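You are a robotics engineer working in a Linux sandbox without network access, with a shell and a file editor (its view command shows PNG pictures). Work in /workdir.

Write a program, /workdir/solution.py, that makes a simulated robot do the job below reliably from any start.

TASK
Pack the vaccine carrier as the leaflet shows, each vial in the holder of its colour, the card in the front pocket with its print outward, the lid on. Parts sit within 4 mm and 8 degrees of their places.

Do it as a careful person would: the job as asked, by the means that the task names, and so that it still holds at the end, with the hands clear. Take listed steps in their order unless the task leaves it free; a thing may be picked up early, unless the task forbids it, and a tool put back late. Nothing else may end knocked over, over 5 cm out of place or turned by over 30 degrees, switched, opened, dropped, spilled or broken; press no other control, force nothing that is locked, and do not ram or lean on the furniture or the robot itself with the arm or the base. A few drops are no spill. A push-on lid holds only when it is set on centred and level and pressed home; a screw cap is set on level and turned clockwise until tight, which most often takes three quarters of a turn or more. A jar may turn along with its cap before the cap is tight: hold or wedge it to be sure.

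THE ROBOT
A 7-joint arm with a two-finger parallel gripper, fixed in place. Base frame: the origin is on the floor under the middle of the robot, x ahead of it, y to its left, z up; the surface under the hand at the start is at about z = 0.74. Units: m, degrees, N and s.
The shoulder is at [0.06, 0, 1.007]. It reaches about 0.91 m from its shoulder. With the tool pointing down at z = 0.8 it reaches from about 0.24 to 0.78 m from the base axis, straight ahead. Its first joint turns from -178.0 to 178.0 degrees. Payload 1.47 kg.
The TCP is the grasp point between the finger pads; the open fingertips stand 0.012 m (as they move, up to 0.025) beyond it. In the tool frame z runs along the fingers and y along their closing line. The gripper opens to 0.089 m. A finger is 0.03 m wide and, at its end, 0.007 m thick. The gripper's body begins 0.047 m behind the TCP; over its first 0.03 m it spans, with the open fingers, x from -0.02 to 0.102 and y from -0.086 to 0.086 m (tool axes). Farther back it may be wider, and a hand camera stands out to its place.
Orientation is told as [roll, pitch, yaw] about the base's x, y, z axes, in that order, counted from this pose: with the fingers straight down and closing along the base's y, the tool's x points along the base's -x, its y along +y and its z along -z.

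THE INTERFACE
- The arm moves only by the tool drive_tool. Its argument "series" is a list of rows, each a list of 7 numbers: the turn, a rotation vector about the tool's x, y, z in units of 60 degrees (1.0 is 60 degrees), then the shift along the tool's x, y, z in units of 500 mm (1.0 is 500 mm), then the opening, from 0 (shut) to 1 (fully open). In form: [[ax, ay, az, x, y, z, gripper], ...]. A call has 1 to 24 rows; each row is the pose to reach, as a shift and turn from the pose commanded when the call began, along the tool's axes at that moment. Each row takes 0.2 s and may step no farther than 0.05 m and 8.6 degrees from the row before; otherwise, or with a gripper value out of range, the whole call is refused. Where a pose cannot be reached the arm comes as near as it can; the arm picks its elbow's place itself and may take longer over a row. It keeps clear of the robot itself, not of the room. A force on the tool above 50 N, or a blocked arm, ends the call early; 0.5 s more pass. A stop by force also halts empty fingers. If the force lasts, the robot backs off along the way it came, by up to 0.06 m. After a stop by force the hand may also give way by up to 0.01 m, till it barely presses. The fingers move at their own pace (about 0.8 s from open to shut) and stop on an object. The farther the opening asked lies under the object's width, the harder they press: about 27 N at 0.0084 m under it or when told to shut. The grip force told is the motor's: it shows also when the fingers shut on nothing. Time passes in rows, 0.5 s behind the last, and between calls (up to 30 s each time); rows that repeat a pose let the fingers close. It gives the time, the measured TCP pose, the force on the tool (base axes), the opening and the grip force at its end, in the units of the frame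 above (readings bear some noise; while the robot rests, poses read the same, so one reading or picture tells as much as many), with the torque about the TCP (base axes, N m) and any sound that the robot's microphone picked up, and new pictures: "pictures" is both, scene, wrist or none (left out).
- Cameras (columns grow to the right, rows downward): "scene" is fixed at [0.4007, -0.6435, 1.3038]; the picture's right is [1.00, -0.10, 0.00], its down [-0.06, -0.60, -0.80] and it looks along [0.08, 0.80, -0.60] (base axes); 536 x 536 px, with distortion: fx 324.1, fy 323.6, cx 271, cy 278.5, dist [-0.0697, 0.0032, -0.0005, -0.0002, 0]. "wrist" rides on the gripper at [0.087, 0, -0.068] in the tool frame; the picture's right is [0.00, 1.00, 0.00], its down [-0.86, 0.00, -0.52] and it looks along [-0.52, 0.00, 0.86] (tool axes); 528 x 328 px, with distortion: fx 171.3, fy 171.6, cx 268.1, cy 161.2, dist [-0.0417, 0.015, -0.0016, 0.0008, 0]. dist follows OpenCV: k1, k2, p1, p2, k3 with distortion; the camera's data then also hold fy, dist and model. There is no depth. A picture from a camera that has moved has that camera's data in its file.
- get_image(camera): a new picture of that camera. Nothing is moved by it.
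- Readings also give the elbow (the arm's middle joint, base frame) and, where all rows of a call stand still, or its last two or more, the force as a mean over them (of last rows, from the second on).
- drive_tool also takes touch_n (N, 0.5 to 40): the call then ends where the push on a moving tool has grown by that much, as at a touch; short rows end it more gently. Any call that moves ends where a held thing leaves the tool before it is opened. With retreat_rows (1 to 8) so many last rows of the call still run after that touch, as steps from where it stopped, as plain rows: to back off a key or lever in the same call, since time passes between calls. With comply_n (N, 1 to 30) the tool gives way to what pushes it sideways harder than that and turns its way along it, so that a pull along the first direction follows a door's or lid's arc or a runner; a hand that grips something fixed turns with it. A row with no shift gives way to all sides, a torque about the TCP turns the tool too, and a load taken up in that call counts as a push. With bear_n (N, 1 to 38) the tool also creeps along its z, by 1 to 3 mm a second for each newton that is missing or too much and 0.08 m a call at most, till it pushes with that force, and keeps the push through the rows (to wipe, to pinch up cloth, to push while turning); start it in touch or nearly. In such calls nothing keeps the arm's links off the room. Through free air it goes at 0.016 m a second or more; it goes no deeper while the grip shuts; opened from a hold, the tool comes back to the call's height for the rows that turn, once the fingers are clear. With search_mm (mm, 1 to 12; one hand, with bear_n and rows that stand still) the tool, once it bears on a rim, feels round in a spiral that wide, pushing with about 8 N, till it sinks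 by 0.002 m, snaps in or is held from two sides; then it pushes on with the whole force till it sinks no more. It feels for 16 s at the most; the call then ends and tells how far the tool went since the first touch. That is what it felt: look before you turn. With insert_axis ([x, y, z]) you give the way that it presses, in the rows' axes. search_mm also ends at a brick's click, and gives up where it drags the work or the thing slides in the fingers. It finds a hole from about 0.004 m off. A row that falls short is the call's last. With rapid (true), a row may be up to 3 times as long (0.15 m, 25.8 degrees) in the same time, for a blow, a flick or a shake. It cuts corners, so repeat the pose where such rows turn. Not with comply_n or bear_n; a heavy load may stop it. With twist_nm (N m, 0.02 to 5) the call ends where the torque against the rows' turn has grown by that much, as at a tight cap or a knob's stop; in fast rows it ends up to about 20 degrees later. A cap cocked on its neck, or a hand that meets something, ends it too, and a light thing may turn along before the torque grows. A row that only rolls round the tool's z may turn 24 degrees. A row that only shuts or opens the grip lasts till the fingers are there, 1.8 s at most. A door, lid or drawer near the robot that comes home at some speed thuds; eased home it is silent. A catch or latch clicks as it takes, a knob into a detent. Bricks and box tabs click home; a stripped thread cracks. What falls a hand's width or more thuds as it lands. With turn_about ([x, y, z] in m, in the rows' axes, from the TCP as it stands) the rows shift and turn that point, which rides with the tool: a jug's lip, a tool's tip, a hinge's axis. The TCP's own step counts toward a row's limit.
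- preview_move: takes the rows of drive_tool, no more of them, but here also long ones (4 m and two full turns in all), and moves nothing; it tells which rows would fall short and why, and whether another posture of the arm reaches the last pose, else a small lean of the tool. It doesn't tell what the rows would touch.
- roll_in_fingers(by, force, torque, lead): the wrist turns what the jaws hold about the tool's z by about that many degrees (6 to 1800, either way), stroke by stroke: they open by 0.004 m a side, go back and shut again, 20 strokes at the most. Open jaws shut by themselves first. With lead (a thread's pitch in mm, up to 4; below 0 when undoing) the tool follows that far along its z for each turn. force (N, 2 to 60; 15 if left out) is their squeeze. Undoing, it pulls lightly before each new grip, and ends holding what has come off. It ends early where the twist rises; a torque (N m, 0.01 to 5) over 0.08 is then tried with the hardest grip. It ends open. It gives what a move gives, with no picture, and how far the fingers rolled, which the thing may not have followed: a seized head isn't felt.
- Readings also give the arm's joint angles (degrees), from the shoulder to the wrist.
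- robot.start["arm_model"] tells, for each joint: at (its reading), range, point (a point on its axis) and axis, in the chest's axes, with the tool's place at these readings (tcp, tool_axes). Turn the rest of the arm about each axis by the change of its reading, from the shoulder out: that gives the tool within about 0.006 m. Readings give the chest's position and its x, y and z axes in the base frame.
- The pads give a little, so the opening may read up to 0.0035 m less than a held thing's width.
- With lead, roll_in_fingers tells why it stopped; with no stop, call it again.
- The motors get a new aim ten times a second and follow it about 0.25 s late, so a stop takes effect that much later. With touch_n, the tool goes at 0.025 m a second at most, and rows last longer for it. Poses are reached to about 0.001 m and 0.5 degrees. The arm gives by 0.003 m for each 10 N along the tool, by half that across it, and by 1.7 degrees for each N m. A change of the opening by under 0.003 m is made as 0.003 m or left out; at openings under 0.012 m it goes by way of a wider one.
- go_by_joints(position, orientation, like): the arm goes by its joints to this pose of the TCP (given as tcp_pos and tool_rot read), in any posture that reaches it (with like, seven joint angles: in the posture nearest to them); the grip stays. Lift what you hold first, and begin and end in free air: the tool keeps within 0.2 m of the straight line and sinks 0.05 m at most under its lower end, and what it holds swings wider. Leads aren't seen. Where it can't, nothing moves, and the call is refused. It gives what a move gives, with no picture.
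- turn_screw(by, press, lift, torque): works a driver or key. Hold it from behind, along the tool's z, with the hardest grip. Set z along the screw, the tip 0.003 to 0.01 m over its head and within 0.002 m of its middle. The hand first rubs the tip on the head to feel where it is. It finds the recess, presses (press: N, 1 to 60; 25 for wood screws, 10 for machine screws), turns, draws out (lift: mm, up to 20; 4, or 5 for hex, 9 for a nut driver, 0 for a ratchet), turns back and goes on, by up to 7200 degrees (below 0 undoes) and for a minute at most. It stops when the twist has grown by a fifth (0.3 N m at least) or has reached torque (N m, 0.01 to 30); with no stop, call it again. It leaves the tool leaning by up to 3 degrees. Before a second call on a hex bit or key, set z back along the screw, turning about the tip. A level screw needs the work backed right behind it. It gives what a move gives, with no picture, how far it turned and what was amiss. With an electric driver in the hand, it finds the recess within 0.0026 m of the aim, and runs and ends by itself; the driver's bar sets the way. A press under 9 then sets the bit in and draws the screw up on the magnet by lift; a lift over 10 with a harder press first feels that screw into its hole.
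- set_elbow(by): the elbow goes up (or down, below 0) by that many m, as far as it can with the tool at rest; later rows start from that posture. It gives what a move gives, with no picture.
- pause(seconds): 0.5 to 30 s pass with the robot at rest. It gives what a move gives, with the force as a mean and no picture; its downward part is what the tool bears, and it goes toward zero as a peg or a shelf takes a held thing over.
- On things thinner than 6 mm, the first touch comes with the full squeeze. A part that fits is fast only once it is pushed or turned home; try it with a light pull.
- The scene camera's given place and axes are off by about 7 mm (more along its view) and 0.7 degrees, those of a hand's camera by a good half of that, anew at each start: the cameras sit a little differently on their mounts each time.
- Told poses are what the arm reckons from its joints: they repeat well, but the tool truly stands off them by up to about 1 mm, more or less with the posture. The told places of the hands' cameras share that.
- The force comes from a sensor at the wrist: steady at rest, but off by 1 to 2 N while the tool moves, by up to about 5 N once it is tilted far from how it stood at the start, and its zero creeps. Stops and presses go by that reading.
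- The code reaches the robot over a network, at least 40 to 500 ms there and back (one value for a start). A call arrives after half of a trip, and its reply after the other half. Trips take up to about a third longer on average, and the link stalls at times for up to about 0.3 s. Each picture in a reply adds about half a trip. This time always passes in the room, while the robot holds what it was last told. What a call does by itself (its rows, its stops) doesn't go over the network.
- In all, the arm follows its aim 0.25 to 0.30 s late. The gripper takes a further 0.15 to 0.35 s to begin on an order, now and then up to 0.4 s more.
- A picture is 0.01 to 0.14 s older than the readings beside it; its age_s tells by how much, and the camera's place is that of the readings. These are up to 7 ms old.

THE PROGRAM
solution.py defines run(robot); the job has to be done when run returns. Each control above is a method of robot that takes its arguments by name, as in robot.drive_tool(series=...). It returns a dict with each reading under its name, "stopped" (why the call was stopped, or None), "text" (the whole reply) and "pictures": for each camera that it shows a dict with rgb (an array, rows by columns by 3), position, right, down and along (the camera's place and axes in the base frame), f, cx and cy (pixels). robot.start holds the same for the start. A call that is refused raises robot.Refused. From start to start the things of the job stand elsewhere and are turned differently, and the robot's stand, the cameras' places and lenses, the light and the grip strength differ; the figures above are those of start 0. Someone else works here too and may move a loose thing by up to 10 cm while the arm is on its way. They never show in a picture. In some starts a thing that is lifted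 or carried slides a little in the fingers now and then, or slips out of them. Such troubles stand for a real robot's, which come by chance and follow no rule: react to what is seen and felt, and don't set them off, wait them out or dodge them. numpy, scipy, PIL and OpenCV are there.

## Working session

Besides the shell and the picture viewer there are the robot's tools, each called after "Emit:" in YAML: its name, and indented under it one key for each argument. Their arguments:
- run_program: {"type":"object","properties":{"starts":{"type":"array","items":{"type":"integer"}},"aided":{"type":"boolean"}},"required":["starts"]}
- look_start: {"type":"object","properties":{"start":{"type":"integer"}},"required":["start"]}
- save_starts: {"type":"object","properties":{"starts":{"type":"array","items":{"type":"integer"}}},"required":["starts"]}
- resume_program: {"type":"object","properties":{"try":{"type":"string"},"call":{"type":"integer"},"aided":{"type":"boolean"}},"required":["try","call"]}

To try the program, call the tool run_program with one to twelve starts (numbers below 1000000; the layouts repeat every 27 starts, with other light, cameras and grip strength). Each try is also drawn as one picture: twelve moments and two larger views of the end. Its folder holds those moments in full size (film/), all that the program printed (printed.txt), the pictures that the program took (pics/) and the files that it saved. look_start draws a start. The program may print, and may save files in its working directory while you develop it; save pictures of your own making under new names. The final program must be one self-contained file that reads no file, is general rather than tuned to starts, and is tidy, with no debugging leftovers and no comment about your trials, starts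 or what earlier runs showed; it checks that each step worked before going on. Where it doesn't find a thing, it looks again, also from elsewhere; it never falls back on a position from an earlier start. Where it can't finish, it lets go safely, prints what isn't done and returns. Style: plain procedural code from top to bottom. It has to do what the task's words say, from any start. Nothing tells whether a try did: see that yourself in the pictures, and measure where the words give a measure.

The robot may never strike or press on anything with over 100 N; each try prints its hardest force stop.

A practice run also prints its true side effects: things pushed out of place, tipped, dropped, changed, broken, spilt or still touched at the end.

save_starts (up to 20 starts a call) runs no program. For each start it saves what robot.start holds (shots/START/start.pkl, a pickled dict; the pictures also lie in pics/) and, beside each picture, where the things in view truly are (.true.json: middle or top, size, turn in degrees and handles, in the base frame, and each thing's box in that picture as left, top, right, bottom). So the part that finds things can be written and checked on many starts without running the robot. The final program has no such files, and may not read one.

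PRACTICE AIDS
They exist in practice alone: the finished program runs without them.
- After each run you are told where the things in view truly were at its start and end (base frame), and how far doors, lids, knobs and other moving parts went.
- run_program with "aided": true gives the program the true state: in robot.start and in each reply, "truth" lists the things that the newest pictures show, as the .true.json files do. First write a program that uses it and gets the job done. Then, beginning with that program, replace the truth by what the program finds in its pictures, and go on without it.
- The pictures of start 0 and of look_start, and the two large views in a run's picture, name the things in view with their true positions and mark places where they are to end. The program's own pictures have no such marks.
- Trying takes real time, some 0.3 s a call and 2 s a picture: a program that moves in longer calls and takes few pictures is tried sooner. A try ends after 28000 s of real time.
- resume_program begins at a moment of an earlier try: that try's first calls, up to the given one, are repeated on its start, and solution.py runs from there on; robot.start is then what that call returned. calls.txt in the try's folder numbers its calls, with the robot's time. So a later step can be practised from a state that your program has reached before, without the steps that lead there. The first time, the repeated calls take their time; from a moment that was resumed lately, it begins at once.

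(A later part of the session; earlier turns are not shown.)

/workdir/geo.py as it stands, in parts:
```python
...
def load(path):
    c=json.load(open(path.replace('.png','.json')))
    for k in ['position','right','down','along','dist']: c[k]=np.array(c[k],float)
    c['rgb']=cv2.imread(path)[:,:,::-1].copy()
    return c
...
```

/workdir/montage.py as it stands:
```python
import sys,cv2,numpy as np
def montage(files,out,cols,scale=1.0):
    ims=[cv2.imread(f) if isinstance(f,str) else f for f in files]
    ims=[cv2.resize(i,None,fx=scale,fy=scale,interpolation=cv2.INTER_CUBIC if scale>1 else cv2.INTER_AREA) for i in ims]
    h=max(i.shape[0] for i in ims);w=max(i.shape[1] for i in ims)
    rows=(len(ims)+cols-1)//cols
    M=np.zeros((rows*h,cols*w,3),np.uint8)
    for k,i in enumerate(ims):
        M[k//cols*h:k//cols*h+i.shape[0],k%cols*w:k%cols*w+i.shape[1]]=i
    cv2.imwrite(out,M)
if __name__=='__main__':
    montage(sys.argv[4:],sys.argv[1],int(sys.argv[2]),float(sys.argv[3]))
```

```bash
cd /workdir && cat src/e_plan.py src/f_handle.py src/z_run.py; cat dev.py vw.py
```

```text
# ---------------------------------------------------------------- choosing a grasp

IMPOSSIBLE = 100
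PITCHES = (0, 5, 10, 15, 20, 25)
LEADS = {'holder': 0.060, 'vial': 0.060, 'thermometer': 0.060, 'pack': 0.120, 'cover': 0.040, 'card': 0.050, 'lid': 0.030}


def family(thing):
    return thing['kind'].split()[-1]


def grasp(width, point, heading, pitch, roll=0, cost=0.0):
    """A way to hold a thing: the tool's pose in its frame, with the fingertips' middle at the point."""
    tool = frame(*point, heading, pitch, roll) @ DOWN @ frame(z=-tip_length(width))
    return {'tool': tool, 'width': width, 'cost': cost + abs(pitch - 8) / 15 + abs(roll) / 3}


def grasps_for(name):
    def dip(pitch):
        return 0.0155 * np.sin(np.radians(abs(pitch)))

    if name == 'holder':
        return [grasp(0.034, (0, 0, 0.0135 + dip(p)), h, p) for h in (90, 270) for p in PITCHES]
    if name == 'vial':
        return [grasp(0.017, (0, 0, 0.039), h, p) for h in range(30, 331, 30) for p in PITCHES]
    if name == 'thermometer':
        return [grasp(0.018 if h % 180 else 0.050, (0, 0, 0.05 - depth), h, p, cost=(0.016 - depth) * 200)
                for h in (0, 90, 180, 270) for p in (-10, *PITCHES) for depth in (0.011, 0.016)]
    if name == 'pack':
        return [grasp(0.022, (x, 0, 0.095), h, p, cost=abs(x) * 200)
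                for h in (0, 180) for p in (-10, -5, *PITCHES, 30) for x in (-0.006, -0.003, 0, 0.003, 0.006)]
    if name == 'cover':
        return [grasp(0.018 if h % 180 else 0.060, (0, 0, 0.016 + dip(p)), h, p, cost=0 if h % 180 else 2)
                for h in (0, 90, 180, 270) for p in PITCHES]
    if name == 'card':
        return [grasp(0.002, (0, 0, 0.098 + dip(p)), h, p, cost=p / 8) for h in (90, 270) for p in (0, 5, 10, 15)]
    return [grasp(0.017, (0, 0, 0.046), h, p, r) for h in (90, 270) for p in (*PITCHES, 30) for r in range(-30, 31, 5)]


def approach_opening(choice):
    return max(choice['width'] + 0.014, 0.02)


def release_opening(choice):
    return max(choice['width'] + 0.006, 0.013)


def effort(tool, opening, lift, obstacles):
    """How awkward a tool pose is: tight, stretched or twisted. lift is how far it must rise straight."""
    twist = abs(coordinates(tool)[3] - outward(tool[:3, 3]))
    reach = max(stretch(tool), stretch(raised(tool, lift)))
    if twist > 140 or reach > REACH:
        return IMPOSSIBLE * 10
    room = gap(moved(hand_boxes(opening), tool), obstacles)
    return IMPOSSIBLE * (room < 0) + 1000 * max(0, 0.005 - room) + 100 * max(0, reach - 0.615) + (twist / 100) ** 2


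def choose(thing, place):
    """The grasp, and the way to sit in its place, that suit both the picking and the placing best."""
    obstacles, base = boxes_of(others(thing)), place['base']['pose']
    best, least = None, IMPOSSIBLE
    options = [(choice['cost'] + effort(thing['pose'] @ choice['tool'], approach_opening(choice), LEADS[family(thing)], obstacles),
                choice) for choice in grasps_for(family(thing))]
    for picking, choice in sorted(options, key=lambda option: option[0]):
        for seat, cost in place['seats']:
            if picking + cost < least:
                lift = STATE['table'] + RIM + 0.012 - (base @ seat)[2, 3]
                tool = raised(base @ seat @ choice['tool'], place['drop'])
                total = picking + cost + effort(tool, release_opening(choice), lift, obstacles)
                if total < least:
                    best, least = dict(choice, seat=seat, effort=total), total
    return best


def place_in(base, x, y, z, yaws, entry, leans=(0,), drop=0.0):
    """A place in the base thing's frame. entry is the height at which its guides begin;
    a part may be let go leaning, or as much as drop above its seat."""
    pivot = frame(z=0.005)
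    seats = [(frame(x, y, z) @ pivot @ frame(pitch=lean) @ inv(pivot) @ frame(yaw=yaw), abs(lean) * 0.4)
             for yaw in yaws for lean in leans]
    return {'base': base, 'pose': frame(x, y, z, yaws[0]), 'seats': seats, 'entry': entry, 'drop': drop}


# ---------------------------------------------------------------- picking and placing

def refit(thing, views, shift=0.004, height=0.002):
    """Updates a standing thing's pose from the pictures. Tells whether it is still seen there."""
    result = fit(thing['kind'], thing['pose'], views, boxes_of(others(thing)), standing(thing['kind'], shift, height))
    if merit(result) > 0.5:
        thing['pose'] = result['pose']
    return merit(result) > 0.5


def top_of(thing):
    boxes = MODELS[thing['kind']]['boxes']
    return apply(thing['pose'], [0, 0, (boxes[:, 0, 2] + boxes[:, 1, 2]).max()])


def in_hand(thing, view):
    """Fits a held thing, which can shift and swing only between the flat finger pads."""
    pivot = view['tool'] @ frame(z=0.02)
    return fit(thing['kind'], view['tool'] @ thing['hold'], [view], boxes_of(others(thing)),
               (0.003, 0.0003, 0.003, 0.7, 5, 1.5), pivot, spans=(5, 3, 2, 1.5))


def pick(thing, place):
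    choice = choose(thing, place)
    if not choice:
        return None
    dbg('PLAN', thing['kind'], 'effort %.1f' % choice['effort'], np.round(coordinates(thing['pose'] @ choice['tool']), 3).tolist(),
        np.round(coordinates(place['base']['pose'] @ choice['seat'] @ choice['tool']), 3).tolist())
    aside = -0.05 * thing['pose'][:3, 0] * (thing['kind'] == 'card')
    views = [watch(top_of(thing) + 2 * aside, 0.22, *coordinates(thing['pose'] @ choice['tool'])[3:])]
    if not refit(thing, views):
        return None
    set_opening(approach_opening(choice))
    travel(frame(*aside) @ raised(thing['pose'] @ choice['tool'], 0.035))
    views.append(look())
    if not refit(thing, views):
        return None
    glide(raised(thing['pose'] @ choice['tool'], 0.022))
    if not glide(thing['pose'] @ choice['tool'], 0.003, touch_n=4):
        return None
    look()
    width = set_opening(choice['width'] - (0.004 if thing['kind'] == 'cover' else 0.012))
    hold = inv(STATE['tool']) @ thing['pose']
    pinch = apply(hold @ choice['tool'], [0, 0, tip_length(choice['width'])])
    thing['hold'] = frame(y=-pinch[1]) @ hold
    dbg('GRIP', width, STATE['reply']['gripper_force'], STATE['reply']['contact_force'], np.round(pinch * 1000, 1))
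    STATE['held'] = thing
    in_hand(thing, look())
    glide(raised(STATE['tool'], 0.02), 0.01)
    dbg('LIFTED', STATE['reply']['width'], STATE['reply']['contact_force'])
    return choice


def put(thing, place, choice):
    base = place['base']

    def over(height):
        return raised(base['pose'] @ choice['seat'] @ inv(thing['hold']), height)

    def depth():
        return (inv(base['pose']) @ thing['pose'])[2, 3] - choice['seat'][2, 3]

    travel(over(STATE['table'] + RIM + 0.012 - (base['pose'] @ choice['seat'])[2, 3]))
    view = look()
    refit(STATE['carrier'], [view], 0.001, 0.0005)
    in_hand(thing, view)
    entry = place['entry'] - choice['seat'][2, 3]
    if base is not STATE['carrier']:
        glide(over(entry + 0.008), 0.02)
        view = look()
        refit(base, [view], 0.001, 0.0003)
        in_hand(thing, view)
    glide(over(entry + 0.005), 0.02)
    if glide(over(place['drop'] or 0.004), 0.003, touch_n=4) and not place['drop']:
        glide(over(-0.004), 0.001, touch_n=3)
    dbg('SEATED depth %.4f' % depth(), STATE['reply']['contact_force'], ps(inv(base['pose']) @ thing['pose']))
    STATE['held'] = None
    set_opening(release_opening(choice))
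    thing['pose'] = base['pose'] @ choice['seat']
    thing['pose'] = frame(*thing['pose'][:3, 3], yaw_of(thing['pose']))
    glide(raised(STATE['tool'], 0.025), 0.01)
    glide(overhead(STATE['tool']))
    view = look()
    refit(STATE['carrier'], [view], 0.001, 0.0005)
    refit(thing, [view], 0.002, 0.001)
    dbg('RESULT', thing['kind'], ps(inv(base['pose'] @ place['pose']) @ thing['pose']))


def pack(thing, place):
    choice = pick(thing, place)
    if not choice:
        dbg('FAILED pick', thing['kind'])
        print('failed', thing['kind'])
        glide(overhead(STATE['tool']))
        return
    put(thing, place, choice)


def press(lid):
    set_opening(0)
    tool = lid['pose'] @ grasp(0, (0, 0, 0.063), 270 - yaw_of(lid['pose']) + wrap(yaw_of(lid['pose']), 180), 8)['tool']
    travel(raised(tool, 0.012))
    glide(raised(tool, -0.004), 0.001, touch_n=4)
    for k in range(12):
        r = drive([raised(STATE['tool'], -0.001), raised(STATE['tool'], -0.002)] + [raised(STATE['tool'], -0.002)] * 2)
        dbg('PRESS', r['tcp_pos'], r['contact_force'], r['text'][:200] if 'click' in r['text'] or 'heard' in r['text'] else '')
        if r['contact_force'][2] > 38:
            break
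    glide(raised(tool, 0.06), 0.01)
    refit(lid, [look()], 0.002, 0.004)
    dbg('RESULT lid', ps(inv(STATE['carrier']['pose']) @ lid['pose']))


def named(word):
    return [thing for thing in STATE['things'] if word in thing['kind']]


def run(robot):
    picture = robot.start['pictures']['wrist']
    STATE.update(robot=robot, things=[], held=None, mount=np.eye(4), table=0.74, opening=FULL_OPENING,
                 shoulder=np.add(robot.start['chest position'], robot.start['arm_model']['point'][1]))
    note(robot.start)
    STATE['camera'] = apply(inv(STATE['tool']), picture['position'])
    carrier = STATE['carrier'] = find_carrier()
    STATE['things'].append(carrier)
    survey()
    for colour in 'orange', 'green':
        pack(named(colour + ' holder')[0], place_in(carrier, BAYS[colour], 0, PLATFORM, (0, 180), RAILS, range(-6, 7)))
    for colour in 'orange', 'green':
        holder = named(colour + ' holder')[0]
        cells = sorted(CELLS, key=lambda y: apply(holder['pose'], [0, y, 0])[1])
        for vial, y in zip(sorted(named(colour + ' vial'), key=lambda t: t['pose'][1, 3]), cells):
            pack(vial, place_in(holder, 0, y, 0.004, range(0, 360, 30), 0.028))
    pack(named('thermometer')[0], place_in(carrier, 0, 0, PLATFORM, (0, 180), RAILS))
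    slots = (-0.0855, 0, 0), (0, -0.0855, 90), (0, 0.0855, 90), (0.0855, 0, 0)
    for thing, (x, y, yaw) in zip(sorted(named('pack'), key=lambda t: t['pose'][0, 3]), slots):
        pack(thing, place_in(carrier, x, y, 0.020, (yaw, yaw + 180), RIM))
    pack(named('cover')[0], place_in(carrier, 0, 0, 0.099, (0, 180), 0.132, drop=0.0007))
    pack(named('card')[0], place_in(carrier, -0.1275, 0, 0.050, (0,), RIM, drop=0.004))
    pack(named('lid')[0], place_in(carrier, 0, 0, RIM - 0.015, (0, 180), RIM))
    press(named('lid')[0])
import pickle,time,glob,json,sys,cv2,numpy as np
from montage import montage
for f in sorted(glob.glob('/workdir/src/[a-y]_*.py')): exec(compile(open(f).read(),f,'exec'))
STATE.update(mount=np.eye(4),things=[])
NOBOX=np.zeros((0,5,3))
def tool_from(r): return frame(*r['tcp_pos'],*r['tool_rot'][::-1])@DOWN
def oldviews(path): return [make_view(c,tool_from(r),r['width']) for t,c,r in pickle.load(open(path,'rb'))]
def canvas(view,sc): return cv2.resize(np.clip(view['rgb'],0,255).astype(np.uint8)[:,:,::-1],None,fx=sc,fy=sc,interpolation=cv2.INTER_CUBIC)
def dot(im,p,sc,col,r=1.2): cv2.circle(im,tuple(int(v) for v in ((p+.5)*sc-.5)*8),int(r*8),col,-1,cv2.LINE_AA,3)
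def overlay(im,view,kind,pose,rest,sc):
    e,pts,off,pull=trace(view,kind,pose,rest,1.5)
    for p,o in zip(project(view,pts)[0],off): dot(im,p,sc,(0,255,0) if abs(o)<.7 else (0,0,255) if np.isfinite(o) else (255,0,255))
def crop(im,view,pose,sc,w=140,h=110,z=.04):
    c=project(view,apply(pose,[[0,0,z]]))[0][0]
    x=int(np.clip(c[0]-w/2,0,528-w)*sc);y=int(np.clip(c[1]-h/2,0,328-h)*sc)
    return im[y:y+int(h*sc),x:x+int(w*sc)]
def show(view,kind,pose,rest=NOBOX,sc=3,w=140,h=110,text='',z=.04):
    im=canvas(view,sc);overlay(im,view,kind,pose,rest,sc);im=crop(im,view,pose,sc,w,h,z).copy()
    cv2.putText(im,text,(4,16),0,.5,(0,255,255),1);return im
def ps(T): return '(%.4f %.4f %.4f y%.1f t%.1f)'%(*T[:3,3],yaw_of(T),tilt_of(T))
def rs(r): return ps(r['pose'])+' e%.2f c%.2f n%d'%(r['edges'],r['colour'],r['seen'])
def load(run):
    D=pickle.load(open(f'/workdir/runs/{run}/log.pkl','rb'))
    STATE.update(D['end'])
    V=[dict(make_view(l['pic'],l['tool'],l['width']),id=i) for i,l in enumerate(D['log'])]
    return D,V
def dims(kind,cases,zs=.0005):
    """cases: (mount,pose,views,rest). Fits per group: dz, growth in x, growth in y (mm), with z of each case held."""
    M=MODELS[kind];E0=M['edges'].copy();G=int(E0[-1,GROUP])+1;g=E0[:,GROUP].astype(int)
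    def basis(e):
        o=np.zeros((len(e),3,3));o[:,0,2]=1
        n=unit(np.cross(e[:,ALONG],[0,0,1]));vert=e[:,ALONG][:,2]!=0;n[vert]=[0,1,0]
        ref=e[:,POINT] if kind!='x' else 0
        n*=np.sign((n*ref).sum(1)+1e-12)[:,None]
        o[:,1,0]=n[:,0];o[:,2,1]=n[:,1];return o
    tot=np.zeros((G,3));poses=[c[1] for c in cases]
    for span in(3,3,2,1.5,1.5):
        A=[];b=[]
        for k,(mount,_,views,rest) in enumerate(cases):
            STATE['mount']=mount
            for v in views:
                e,p,off,pull=trace(v,kind,poses[k],rest,span);f=np.isfinite(off)
                if not f.any(): continue
                e,p,off,pull=e[f],p[f],off[f],pull[f]
                r=np.zeros((len(e),3*G+3*len(cases)));loc=pull@poses[k][:3,:3];B=np.einsum('nkj,nj->nk',basis(e),loc)
                for j in range(3): r[np.arange(len(e)),3*e[:,GROUP].astype(int)+j]=B[:,j]
                r[:,3*G+3*k:3*G+3*k+3]=levers(poses[k],p,pull)[:,[0,1,5]]
                A.append(r);b.append(off)
        A=np.vstack(A);b=np.hstack(b);x=np.zeros(A.shape[1])
        for w in(2,1,.5,.4):
            W=1/(1+((b-A@x)/w)**2)/.25;x=np.linalg.solve(A.T*W@A+np.eye(len(x))/.01**2,A.T@(W*b))
        tot+=x[:3*G].reshape(G,3)
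        M['edges']=E0.copy();M['edges'][:,POINT]+=np.einsum('nk,nkj->nj',tot[g],basis(E0))
        for k in range(len(cases)): s=x[3*G+3*k:][:3];poses[k]=poses[k]@nudge([s[0],s[1],0,0,0,s[2]])
    print(kind,'n',len(b),'mad %.2f'%np.median(abs(b-A@x)),'(dz,gx,gy) per group:',np.round(tot*1000,1).tolist());M['edges']=E0
from dev import *
# python3 vw.py run ids cols scale x0 y0 x1 y1 [o]  -> v/a.png ; o = overlay the state at that look
D,V=load(sys.argv[1]);ims=[];sc=float(sys.argv[4]);x0,y0,x1,y1=[int(int(a)*sc) for a in sys.argv[5:9]]
for i in map(int,sys.argv[2].split(',')):
    im=canvas(V[i],sc)
    if len(sys.argv)>9:
        STATE.update(D['log'][i]['state'])
        for t in STATE['things']: overlay(im,V[i],t['kind'],t['pose'],boxes_of(others(t)),sc)
    im=im[y0:y1,x0:x1].copy();cv2.putText(im,str(i),(4,20),0,.7,(0,255,255),2);ims.append(im)
montage(ims,'v/a.png',int(sys.argv[3]))
```

View /workdir/start0/pics/000_scene.png

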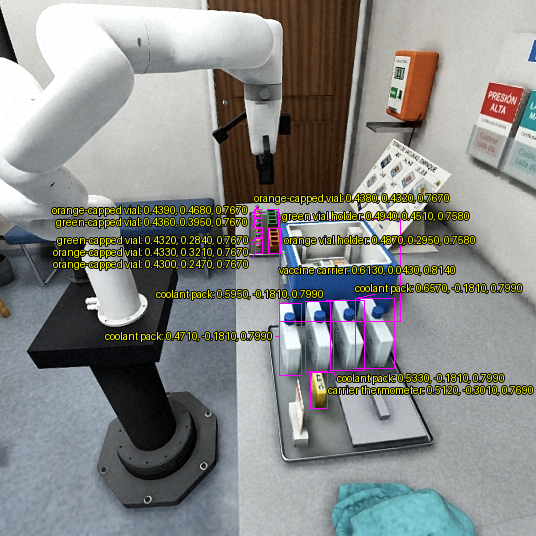

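```bash
cd /workdir && ls -la runs/011_start21 runs/011_start4 && nproc && free -g && grep -n "thermometer" runs/011_start21/dbg.txt | head -20; grep -n -B12 -A3 "FAILED" runs/011_start21/dbg.txt | cut -c1-260 | head -60
```

```text
runs/011_start21:
total 1336
drwxr-xr-x  2 agent agent    4096 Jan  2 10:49 .
drwxr-xr-x 17 agent agent    4096 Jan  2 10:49 ..
-rw-r--r--  1 agent agent   10710 Jan  1  1970 calls.txt
-rw-r--r--  1 agent agent   49272 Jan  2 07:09 dbg.txt
-rw-r--r--  1 agent agent 1243579 Jan  1  1970 film.png
-rw-r--r--  1 agent agent     102 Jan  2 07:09 printed.txt
-rw-r--r--  1 agent agent   44085 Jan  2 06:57 solution.py

runs/011_start4:
total 1324
drwxr-xr-x  2 agent agent    4096 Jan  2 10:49 .
drwxr-xr-x 17 agent agent    4096 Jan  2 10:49 ..
-rw-r--r--  1 agent agent   11189 Jan  1  1970 calls.txt
-rw-r--r--  1 agent agent   51478 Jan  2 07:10 dbg.txt
-rw-r--r--  1 agent agent 1230233 Jan  1  1970 film.png
-rw-r--r--  1 agent agent      83 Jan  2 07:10 printed.txt
-rw-r--r--  1 agent agent   44085 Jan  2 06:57 solution.py
2
               total        used        free      shared  buff/cache   available
Mem:               3           0           3           0           0           3
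Swap:              0           0           0
25:  search thermometer [6, 7] (0.5632 -0.2537 0.7457 y178.4 t0.0) e0.70 c1.00 n100
290:FAILED pick thermometer
397:  TRUTH cover carrier thermometer tool-frame diff [-35.4, 108.4, -17.0] tilt 0 w 0.0151
419:  TRUTH card carrier thermometer tool-frame diff [-60.1, -47.0, 31.1] tilt 0 w 0.0016
278-  fit in_hand green vial [75] (0.5686 0.1476 0.9003 y26.9 t1.1) e0.61 c0.67 n31 d [0.3, 0.6, 1.2] [0.7, -1.0, 0.8]
279-LOOK 76 pack/put call 282 [0.568, 0.138, 0.883, 266.0, 20.0, 0.3] q [34.9, 15.4, -28.1, 116.0, 35.1, 51.3, -100.5]
280-  TRUTH green vial green-capped vial tool-frame diff [0.6, 0.1, -2.0] tilt 1 w 0.0179
281-  fit refit green holder [76] (0.5649 0.1002 0.7845 y-4.1 t0.0) e1.00 cnan n3 d [-0.2, -0.4, -0.0] [0.0, 0.0, 0.1]
282-  fit in_hand green vial [76] (0.5689 0.1474 0.8203 y25.8 t1.0) e0.64 c0.67 n33 d [0.0, 0.2, -0.1] [0.6, -0.5, 0.2]
283-  drive 284 {'touch_n': 4} t 423.3 stop None err 0.0004 [0.5677, 0.1382, 0.8557] F [-0.4, -0.4, -0.7] w 0.0179 q 
284-  drive 285 {'touch_n': 3} t 425.4 stop stopped in row 7: the force on the tool changed by as much as was asked; the commanded pose now lies on the row's line, as far along as the tool got err 0.0029 [0.5679, 0.1382, 0.8503] F [-0.5, -0.1, 0.0] w 0.0179 q 
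285-SEATED depth -0.0011 [-0.5, -0.1, 0.0] (0.0004 0.0470 0.0029 y29.8 t0.3)
286-LOOK 77 pack/put call 289 [0.568, 0.138, 0.943, 266.5, 20.0, 0.3] q [34.2, 10.1, -27.8, 112.2, 28.9, 58.2, -94.8]
287-  fit refit carrier [77] (0.5999 0.0989 0.7405 y-3.7 t0.0) e0.94 c0.86 n71 d [-0.1, 0.0, -0.0] [0.0, 0.0, 0.0]
288-  fit refit green vial [77] (0.5688 0.1471 0.7885 y25.8 t0.0) e0.93 c1.00 n28 d [0.5, 0.0, 0.0] [0.0, 0.0, 0.0]
289-RESULT green vial (0.0004 0.0003 0.0000 y30.0 t0.0)
290:FAILED pick thermometer
291-PLAN pack effort 1.7 [0.526, -0.135, 0.864, 179.435, 0.0, 0.0] [0.518, 0.104, 0.88, 176.308, 0.0, 0.0]
292-LOOK 78 pack/pick/watch call 292 [0.493, -0.134, 1.001, 179.3, -0.1, 0.0] q [19.0, -5.2, -34.9, 116.0, -3.2, 68.3, -13.8]
293-  fit refit pack [78] (0.5223 -0.1345 0.7442 y-0.3 t0.0) e0.87 c0.78 n53 d [-0.6, 0.0, -0.0] [0.0, 0.0, 0.3]
```

```bash
cd /workdir && find runs -name "*.pkl" | xargs ls -la; sed -n 1,45p runs/011_start21/dbg.txt | cut -c1-330; ls shots/21 shots/21/pics
```

```text
-rw-r--r-- 1 agent agent 21374493 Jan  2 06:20 runs/006_start2/log.pkl
-rw-r--r-- 1 agent agent 19279307 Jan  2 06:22 runs/007_start2/log.pkl
-rw-r--r-- 1 agent agent 20270731 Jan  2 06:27 runs/008_start4/log.pkl
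-rw-r--r-- 1 agent agent  7839318 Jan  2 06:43 runs/009_start0/log.pkl
-rw-r--r-- 1 agent agent  5213565 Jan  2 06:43 runs/009_start3/log.pkl
LOOK 0 find_carrier/watch call 3 [0.493, 0.096, 1.092, 192.3, 22.1, -0.4] q [9.6, -24.0, 2.3, 127.3, 1.8, 54.5, -1.3]
  search carrier [0] (0.6031 0.1002 0.7407 y-3.4 t0.0) e0.99 c1.00 n164
LOOK 1 find_carrier/watch call 5 [0.612, 0.133, 1.08, 75.6, 5.1, 0.0] q [6.5, 22.4, 12.5, 69.1, -9.1, 91.8, 122.6]
LOOK 2 find_carrier/watch call 7 [0.551, 0.173, 0.983, 125.4, 27.8, -0.3] q [13.1, 6.8, 17.9, 110.3, -33.3, 64.7, 100.4]
LOOK 3 find_carrier/watch call 9 [0.579, 0.089, 1.043, 205.1, -0.1, 0.2] q [0.9, 9.6, 10.0, 92.9, -1.9, 77.7, -14.0]
LOOK 4 find_carrier/watch call 11 [0.581, 0.014, 0.984, 255.8, 27.9, 0.1] q [-12.6, 6.8, 3.4, 109.9, 30.7, 64.2, -98.8]
LOOK 5 find_carrier/watch call 13 [0.629, 0.064, 1.067, 305.2, 8.2, -0.1] q [-3.3, 24.9, 9.7, 67.3, 3.0, 92.3, -119.6]
  fit find_carrier carrier [0, 1, 2, 3, 4, 5] (0.6009 0.0992 0.7399 y-3.7 t0.0) e0.94 c0.89 n933 d [-2.1, -1.2, -0.8] [0.0, 0.0, -0.3]
  fit find_carrier carrier [0, 1, 2, 3, 4, 5] (0.6010 0.0992 0.7398 y-3.7 t0.0) e0.95 c0.89 n933 d [0.0, -0.0, -0.1] [0.0, 0.0, -0.0]
LOOK 6 survey/watch call 16 [0.343, -0.176, 0.971, 148.4, 40.4, 0.0] q [-1.5, -67.3, -37.9, 172.1, -62.2, 38.9, 40.4]
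LOOK 7 survey/watch call 18 [0.5, -0.169, 1.016, 159.0, 19.7, 0.0] q [40.0, -26.9, -54.1, 129.4, -31.3, 50.4, 23.1]
LOOK 8 survey/watch call 20 [0.396, 0.412, 1.016, 230.8, 20.1, 0.1] q [78.7, -4.0, -27.3, 119.6, -3.0, 43.9, 2.2]
LOOK 9 survey/watch call 22 [0.533, 0.319, 1.008, 214.0, 25.1, 0.0] q [68.0, 1.9, -34.2, 117.7, 1.8, 35.7, -1.2]
  search lid [6, 7] 
  search lid [9, 8] (0.7198 0.3856 0.7407 y3.0 t0.0) e0.88 c1.00 n149
  search pack [6, 7] (0.5849 -0.1349 0.7437 y-0.4 t0.0) e0.87 c1.00 n103; (0.6468 -0.1351 0.7434 y-0.3 t0.0) e0.83 c1.00 n102; (0.7079 -0.1355 0.7436 y-0.3 t0.0) e0.79 c1.00 n103; (0.5229 -0.1345 0.7443 y-0.6 t0.0) e0.70 c1.00 n105
  search green holder [6, 7] 
  search green holder [9, 8] (0.5321 0.4881 0.7426 y-0.3 t0.0) e0.92 c0.82 n132
  search orange holder [6, 7] 
  search orange holder [9, 8] (0.5314 0.3323 0.7431 y-0.2 t0.0) e0.92 c0.82 n132
  search green vial [6, 7] 
  search green vial [9, 8] (0.4762 0.3188 0.7444 y0.0 t0.0) e0.75 c1.00 n93; (0.4768 0.3926 0.7436 y0.0 t0.0) e0.74 c1.00 n96; (0.4774 0.5408 0.7432 y0.0 t0.0) e0.74 c1.00 n99; (0.4771 0.4299 0.7425 y0.0 t0.0) e0.72 c1.00 n94
  search orange vial [6, 7] 
  search orange vial [9, 8] (0.4776 0.4666 0.7434 y0.0 t0.0) e0.74 c0.94 n92; (0.4766 0.3558 0.7441 y0.0 t0.0) e0.75 c0.89 n97; (0.4762 0.2821 0.7446 y0.0 t0.0) e0.75 c0.87 n81; (0.4775 0.5036 0.7432 y0.0 t0.0) e0.65 c1.00 n97
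  search thermometer [6, 7] (0.5632 -0.2537 0.7457 y178.4 t0.0) e0.70 c1.00 n100
  search card [6, 7] (0.5149 -0.3151 0.7433 y-0.6 t0.0) e0.87 c1.00 n78
  search cover [6, 7] (0.6689 -0.2953 0.7444 y-0.3 t0.0) e0.88 c1.00 n152
PLAN orange holder effort 7.4 [0.531, 0.33, 0.782, 269.831, 5.0, 0.0] [0.635, 0.095, 0.823, 266.543, 4.993, 3.011]
LOOK 10 pack/pick/watch call 25 [0.532, 0.289, 0.913, 270.1, 4.9, 0.1] q [59.1, 19.7, -32.6, 104.9, 17.5, 57.1, -71.2]
  fit refit orange holder [10] (0.5320 0.3319 0.7426 y-0.3 t0.0) e0.99 c1.00 n80 d [0.5, -0.5, -0.5] [0.0, 0.0, -0.1]
LOOK 11 pack/pick call 30 [0.532, 0.33, 0.817, 269.8, 4.9, 0.1] q [57.8, 31.8, -27.3, 103.9, 24.9, 46.9, -72.4]
  fit refit orange holder [10, 11] (0.5314 0.3320 0.7438 y-0.3 t0.0) e0.83 c0.91 n156 d [-0.6, 0.1, 1.2] [0.0, 0.0, -0.0]
  drive 32 {'touch_n': 4} t 71.0 stop None err 0.0009 [0.5319, 0.3294, 0.7824] F [-0.1, 0.1, 0.0] w 0.0473 q 
LOOK 12 pack/pick call 33 [0.532, 0.329, 0.782, 269.5, 5.1, 0.0] q [57.4, 35.5, -26.5, 104.7, 28.5, 43.3, -74.8]
GRIP 0.0335 23.9 [-0.3, 0.3, -0.2] [ 0.3 -0.5 24.1]
LOOK 13 pack/pick call 35 [0.532, 0.33, 0.783, 269.5, 5.1, 0.0] q [57.4, 35.4, -26.5, 104.7, 28.5, 43.3, -74.8]
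  TRUTH orange holder orange vial holder tool-frame diff [0.0, 0.6, -0.2] tilt 0 w 0.0335
  fit in_hand orange holder [13] (0.5311 0.3312 0.7437 y-0.7 t0.7) e0.91 c1.00 n66 d [-0.9, -0.7, -0.1] [-0.4, -0.6, -0.4]
LIFTED 0.0335 [-0.2, 0.0, -1.0]
LOOK 14 pack/put call 40 [0.636, 0.095, 0.938, 266.3, 5.2, 3.1] q [39.5, 24.4, -37.9, 96.2, 22.0, 61.9, -91.6]
  TRUTH orange holder orange vial holder tool-frame diff [-0.1, 0.0, -0.0] tilt 3 w 0.0335
  fit refit carrier [14] (0.6007 0.0991 0.7395 y-3.6 t0.0) e0.92 c0.75 n102 d [-0.3, -0.1, -0.3] [0.0, 0.0, 0.1]
  fit in_hand orange holder [14] (0.6371 0.0968 0.8985 y-4.1 t3.5) e0.92 c1.00 n66 d [-0.6, -0.3, -0.5] [-0.2, -0.4, -0.4]
  drive 42 {'touch_n': 4} t 84.7 stop None err 0.0002 [0.6348, 0.0946, 0.8264] F [-0.1, -0.3, -0.8] w 0.0335 q 
  drive 43 {'touch_n': 3} t 86.5 stop stopped in row 6: the force on the tool changed by as much as was asked; the commanded pose now lies on the row's line, as far along as the tool got err 0.0061 [0.6349, 0.0952, 0.8243] F [-0.7, 0.1, -0.1] w 0.0335 q 
shots/21:
pics
start.pkl

shots/21/pics:
000_scene.json
000_scene.png
000_scene.true.json
000_wrist.json
000_wrist.png
000_wrist.true.json
```

```bash
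cd /workdir && cat t4.py montage.py; python3 - <<'E'
import json,glob
for s in range(27):
    T={}
    for f in glob.glob(f'shots/{s}/pics/*.true.json'):
        d=json.load(open(f));d=d['things'] if isinstance(d,dict) else d
        for t in d: T[(t['name'],tuple(round(x,3) for x in t['centre']))]=t
    print(s,[(k[0][:14],k[1]) for k in T if 'vial' not in k[0] or 'holder' in k[0]])
E
```

```text
from dev import *
def dbg(*a): print(*a)
import dev; dev.dbg=dbg
for run_ in sys.argv[1:]:
    D,V=load(run_);carrier=STATE['carrier']
    def go(thing,place):
        t=time.time();c=choose(thing,place)
        if not c: print(thing['kind'],'NONE');return
        print(thing['kind'],'%.1f'%c['effort'],np.round(coordinates(thing['pose']@c['tool']),2).tolist(),np.round(coordinates(place['base']['pose']@c['seat']@c['tool']),2).tolist(),'%.1fs'%(time.time()-t))
        T=place['base']['pose']@c['seat'];thing['pose']=frame(*T[:3,3],yaw_of(T))
    src=open('src/z_run.py').read().split('    survey()\n')[1].replace('pack(','go(').replace('[:2]','')
    exec('if 1:\n'+src)
import sys,cv2,numpy as np
def montage(files,out,cols,scale=1.0):
    ims=[cv2.imread(f) if isinstance(f,str) else f for f in files]
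    ims=[cv2.resize(i,None,fx=scale,fy=scale,interpolation=cv2.INTER_CUBIC if scale>1 else cv2.INTER_AREA) for i in ims]
    h=max(i.shape[0] for i in ims);w=max(i.shape[1] for i in ims)
    rows=(len(ims)+cols-1)//cols
    M=np.zeros((rows*h,cols*w,3),np.uint8)
    for k,i in enumerate(ims):
        M[k//cols*h:k//cols*h+i.shape[0],k%cols*w:k%cols*w+i.shape[1]]=i
    cv2.imwrite(out,M)
if __name__=='__main__':
    montage(sys.argv[4:],sys.argv[1],int(sys.argv[2]),float(sys.argv[3]))
0 [('vaccine carrie', (0.613, 0.043, 0.814)), ('coolant pack', (0.471, -0.181, 0.799)), ('coolant pack', (0.533, -0.181, 0.799)), ('coolant pack', (0.595, -0.181, 0.799)), ('coolant pack', (0.657, -0.181, 0.799)), ('green vial hol', (0.494, 0.451, 0.758)), ('orange vial ho', (0.487, 0.295, 0.758)), ('carrier thermo', (0.512, -0.301, 0.769))]
1 [('vaccine carrie', (0.565, 0.198, 0.814)), ('coolant pack', (0.472, -0.031, 0.799)), ('coolant pack', (0.534, -0.032, 0.799)), ('coolant pack', (0.596, -0.033, 0.799)), ('coolant pack', (0.658, -0.033, 0.799)), ('green vial hol', (0.484, 0.607, 0.758)), ('orange vial ho', (0.492, 0.451, 0.758)), ('carrier thermo', (0.516, -0.226, 0.769))]
2 [('vaccine carrie', (0.524, 0.049, 0.814)), ('coolant pack', (0.422, -0.185, 0.799)), ('coolant pack', (0.484, -0.185, 0.799)), ('coolant pack', (0.546, -0.185, 0.799)), ('coolant pack', (0.608, -0.185, 0.799)), ('green vial hol', (0.444, 0.436, 0.758)), ('orange vial ho', (0.439, 0.281, 0.758)), ('carrier thermo', (0.412, -0.3, 0.769))]
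3 [('vaccine carrie', (0.694, 0.093, 0.814)), ('coolant pack', (0.573, -0.142, 0.799)), ('coolant pack', (0.635, -0.141, 0.799)), ('coolant pack', (0.697, -0.141, 0.799)), ('coolant pack', (0.759, -0.14, 0.799)), ('green vial hol', (0.585, 0.483, 0.758)), ('orange vial ho', (0.59, 0.327, 0.758)), ('carrier thermo', (0.508, -0.319, 0.765))]
4 [('vaccine carrie', (0.572, 0.148, 0.814)), ('coolant pack', (0.422, -0.085, 0.799)), ('coolant pack', (0.484, -0.085, 0.799)), ('coolant pack', (0.546, -0.085, 0.799)), ('coolant pack', (0.608, -0.085, 0.799)), ('green vial hol', (0.432, 0.538, 0.758)), ('orange vial ho', (0.432, 0.382, 0.758)), ('carrier thermo', (0.463, -0.205, 0.769))]
5 [('vaccine carrie', (0.655, 0.05, 0.814)), ('coolant pack', (0.522, -0.185, 0.799)), ('coolant pack', (0.584, -0.185, 0.799)), ('coolant pack', (0.646, -0.185, 0.799)), ('coolant pack', (0.708, -0.185, 0.799)), ('green vial hol', (0.541, 0.457, 0.758)), ('orange vial ho', (0.53, 0.302, 0.758)), ('carrier thermo', (0.448, -0.068, 0.765))]
6 [('vaccine carrie', (0.607, 0.241, 0.814)), ('coolant pack', (0.472, 0.015, 0.799)), ('coolant pack', (0.534, 0.015, 0.799)), ('coolant pack', (0.596, 0.015, 0.799)), ('coolant pack', (0.658, 0.015, 0.799)), ('green vial hol', (0.482, 0.638, 0.758)), ('orange vial ho', (0.482, 0.482, 0.758)), ('carrier thermo', (0.524, -0.107, 0.769))]
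7 [('vaccine carrie', (0.524, 0.196, 0.814)), ('coolant pack', (0.422, -0.035, 0.799)), ('coolant pack', (0.484, -0.035, 0.799)), ('coolant pack', (0.546, -0.035, 0.799)), ('coolant pack', (0.608, -0.035, 0.799)), ('green vial hol', (0.43, 0.598, 0.758)), ('orange vial ho', (0.437, 0.442, 0.758)), ('carrier thermo', (0.472, -0.211, 0.769))]
8 [('vaccine carrie', (0.672, 0.04, 0.814)), ('coolant pack', (0.522, -0.185, 0.799)), ('coolant pack', (0.584, -0.185, 0.799)), ('coolant pack', (0.646, -0.185, 0.799)), ('coolant pack', (0.708, -0.185, 0.799)), ('green vial hol', (0.54, 0.459, 0.758)), ('orange vial ho', (0.529, 0.303, 0.758)), ('carrier thermo', (0.563, -0.305, 0.769))]
9 [('vaccine carrie', (0.678, 0.049, 0.814)), ('coolant pack', (0.572, -0.185, 0.799)), ('coolant pack', (0.634, -0.185, 0.799)), ('coolant pack', (0.696, -0.185, 0.799)), ('coolant pack', (0.758, -0.185, 0.799)), ('green vial hol', (0.584, 0.437, 0.758)), ('orange vial ho', (0.579, 0.281, 0.758)), ('carrier thermo', (0.613, -0.305, 0.769))]
10 [('vaccine carrie', (0.644, 0.189, 0.814)), ('coolant pack', (0.522, -0.035, 0.799)), ('coolant pack', (0.584, -0.035, 0.799)), ('coolant pack', (0.646, -0.035, 0.799)), ('coolant pack', (0.708, -0.035, 0.799)), ('green vial hol', (0.542, 0.571, 0.758)), ('orange vial ho', (0.541, 0.415, 0.758)), ('carrier thermo', (0.511, -0.135, 0.769))]
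11 [('vaccine carrie', (0.713, 0.146, 0.814)), ('coolant pack', (0.572, -0.085, 0.799)), ('coolant pack', (0.634, -0.085, 0.799)), ('coolant pack', (0.696, -0.085, 0.799)), ('coolant pack', (0.758, -0.085, 0.799)), ('green vial hol', (0.592, 0.558, 0.758)), ('orange vial ho', (0.592, 0.402, 0.758)), ('carrier thermo', (0.584, -0.188, 0.769))]
12 [('vaccine carrie', (0.65, 0.098, 0.814)), ('coolant pack', (0.522, -0.135, 0.799)), ('coolant pack', (0.584, -0.135, 0.799)), ('coolant pack', (0.646, -0.135, 0.799)), ('coolant pack', (0.708, -0.135, 0.799)), ('green vial hol', (0.545, 0.499, 0.758)), ('orange vial ho', (0.546, 0.343, 0.758)), ('carrier thermo', (0.563, -0.255, 0.769))]
13 [('vaccine carrie', (0.603, 0.094, 0.814)), ('coolant pack', (0.472, -0.135, 0.799)), ('coolant pack', (0.534, -0.135, 0.799)), ('coolant pack', (0.596, -0.135, 0.799)), ('coolant pack', (0.658, -0.135, 0.799)), ('green vial hol', (0.482, 0.488, 0.758)), ('orange vial ho', (0.482, 0.332, 0.758)), ('carrier thermo', (0.505, -0.243, 0.769))]
14 [('vaccine carrie', (0.605, 0.1, 0.814)), ('coolant pack', (0.472, -0.135, 0.799)), ('coolant pack', (0.534, -0.135, 0.799)), ('coolant pack', (0.596, -0.135, 0.799)), ('coolant pack', (0.658, -0.135, 0.799)), ('green vial hol', (0.487, 0.5, 0.758)), ('orange vial ho', (0.482, 0.344, 0.758)), ('carrier thermo', (0.514, -0.275, 0.769))]
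15 [('vaccine carrie', (0.595, 0.154, 0.814)), ('coolant pack', (0.472, -0.085, 0.799)), ('coolant pack', (0.534, -0.085, 0.799)), ('coolant pack', (0.596, -0.085, 0.799)), ('coolant pack', (0.658, -0.085, 0.799)), ('green vial hol', (0.487, 0.571, 0.758)), ('orange vial ho', (0.485, 0.415, 0.758)), ('carrier thermo', (0.513, -0.188, 0.769))]
16 [('vaccine carrie', (0.69, 0.153, 0.814)), ('coolant pack', (0.572, -0.085, 0.799)), ('coolant pack', (0.634, -0.085, 0.799)), ('coolant pack', (0.696, -0.085, 0.799)), ('coolant pack', (0.758, -0.085, 0.799)), ('green vial hol', (0.582, 0.538, 0.758)), ('orange vial ho', (0.582, 0.382, 0.758)), ('carrier thermo', (0.604, -0.248, 0.769))]
17 [('vaccine carrie', (0.6, 0.096, 0.814)), ('coolant pack', (0.472, -0.135, 0.799)), ('coolant pack', (0.534, -0.135, 0.799)), ('coolant pack', (0.596, -0.135, 0.799)), ('coolant pack', (0.658, -0.135, 0.799)), ('green vial hol', (0.483, 0.483, 0.758)), ('orange vial ho', (0.477, 0.327, 0.758)), ('carrier thermo', (0.504, -0.241, 0.769))]
18 [('vaccine carrie', (0.664, 0.099, 0.814)), ('coolant pack', (0.522, -0.135, 0.799)), ('coolant pack', (0.584, -0.135, 0.799)), ('coolant pack', (0.646, -0.135, 0.799)), ('coolant pack', (0.708, -0.135, 0.799)), ('green vial hol', (0.539, 0.506, 0.758)), ('orange vial ho', (0.54, 0.35, 0.758)), ('carrier thermo', (0.516, -0.24, 0.769))]
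19 [('vaccine carrie', (0.679, 0.044, 0.814)), ('coolant pack', (0.572, -0.185, 0.799)), ('coolant pack', (0.634, -0.185, 0.799)), ('coolant pack', (0.696, -0.185, 0.799)), ('coolant pack', (0.758, -0.185, 0.799)), ('green vial hol', (0.591, 0.439, 0.758)), ('orange vial ho', (0.593, 0.283, 0.758)), ('carrier thermo', (0.613, -0.377, 0.769))]
20 [('vaccine carrie', (0.675, 0.156, 0.814)), ('coolant pack', (0.572, -0.085, 0.799)), ('coolant pack', (0.634, -0.085, 0.799)), ('coolant pack', (0.696, -0.085, 0.799)), ('coolant pack', (0.758, -0.085, 0.799)), ('green vial hol', (0.585, 0.544, 0.758)), ('orange vial ho', (0.589, 0.388, 0.758)), ('carrier thermo', (0.508, -0.114, 0.765))]
21 [('vaccine carrie', (0.597, 0.099, 0.814)), ('coolant pack', (0.522, -0.135, 0.799)), ('coolant pack', (0.584, -0.135, 0.799)), ('coolant pack', (0.646, -0.135, 0.799)), ('coolant pack', (0.708, -0.135, 0.799)), ('green vial hol', (0.532, 0.488, 0.758)), ('orange vial ho', (0.532, 0.332, 0.758)), ('carrier thermo', (0.563, -0.255, 0.769))]
22 [('vaccine carrie', (0.661, 0.054, 0.814)), ('coolant pack', (0.522, -0.185, 0.799)), ('coolant pack', (0.584, -0.185, 0.799)), ('coolant pack', (0.646, -0.185, 0.799)), ('coolant pack', (0.708, -0.185, 0.799)), ('green vial hol', (0.541, 0.454, 0.758)), ('orange vial ho', (0.538, 0.298, 0.758)), ('carrier thermo', (0.563, -0.305, 0.769))]
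23 [('vaccine carrie', (0.704, 0.1, 0.814)), ('coolant pack', (0.572, -0.135, 0.799)), ('coolant pack', (0.634, -0.135, 0.799)), ('coolant pack', (0.696, -0.135, 0.799)), ('coolant pack', (0.758, -0.135, 0.799)), ('green vial hol', (0.582, 0.488, 0.758)), ('orange vial ho', (0.582, 0.332, 0.758)), ('carrier thermo', (0.557, -0.248, 0.769))]
24 [('vaccine carrie', (0.672, 0.045, 0.814)), ('coolant pack', (0.523, -0.186, 0.799)), ('coolant pack', (0.585, -0.187, 0.799)), ('coolant pack', (0.647, -0.188, 0.799)), ('coolant pack', (0.709, -0.189, 0.799)), ('green vial hol', (0.525, 0.447, 0.758)), ('orange vial ho', (0.539, 0.292, 0.758)), ('carrier thermo', (0.561, -0.306, 0.769))]
25 [('vaccine carrie', (0.612, 0.196, 0.814)), ('coolant pack', (0.472, -0.035, 0.799)), ('coolant pack', (0.534, -0.035, 0.799)), ('coolant pack', (0.596, -0.035, 0.799)), ('coolant pack', (0.658, -0.035, 0.799)), ('green vial hol', (0.48, 0.61, 0.758)), ('orange vial ho', (0.485, 0.454, 0.758)), ('carrier thermo', (0.491, -0.159, 0.769))]
26 [('vaccine carrie', (0.721, 0.1, 0.814)), ('coolant pack', (0.572, -0.135, 0.799)), ('coolant pack', (0.634, -0.135, 0.799)), ('coolant pack', (0.696, -0.135, 0.799)), ('coolant pack', (0.758, -0.135, 0.799)), ('green vial hol', (0.589, 0.523, 0.758)), ('orange vial ho', (0.579, 0.367, 0.758)), ('carrier thermo', (0.5, -0.266, 0.765))]
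```

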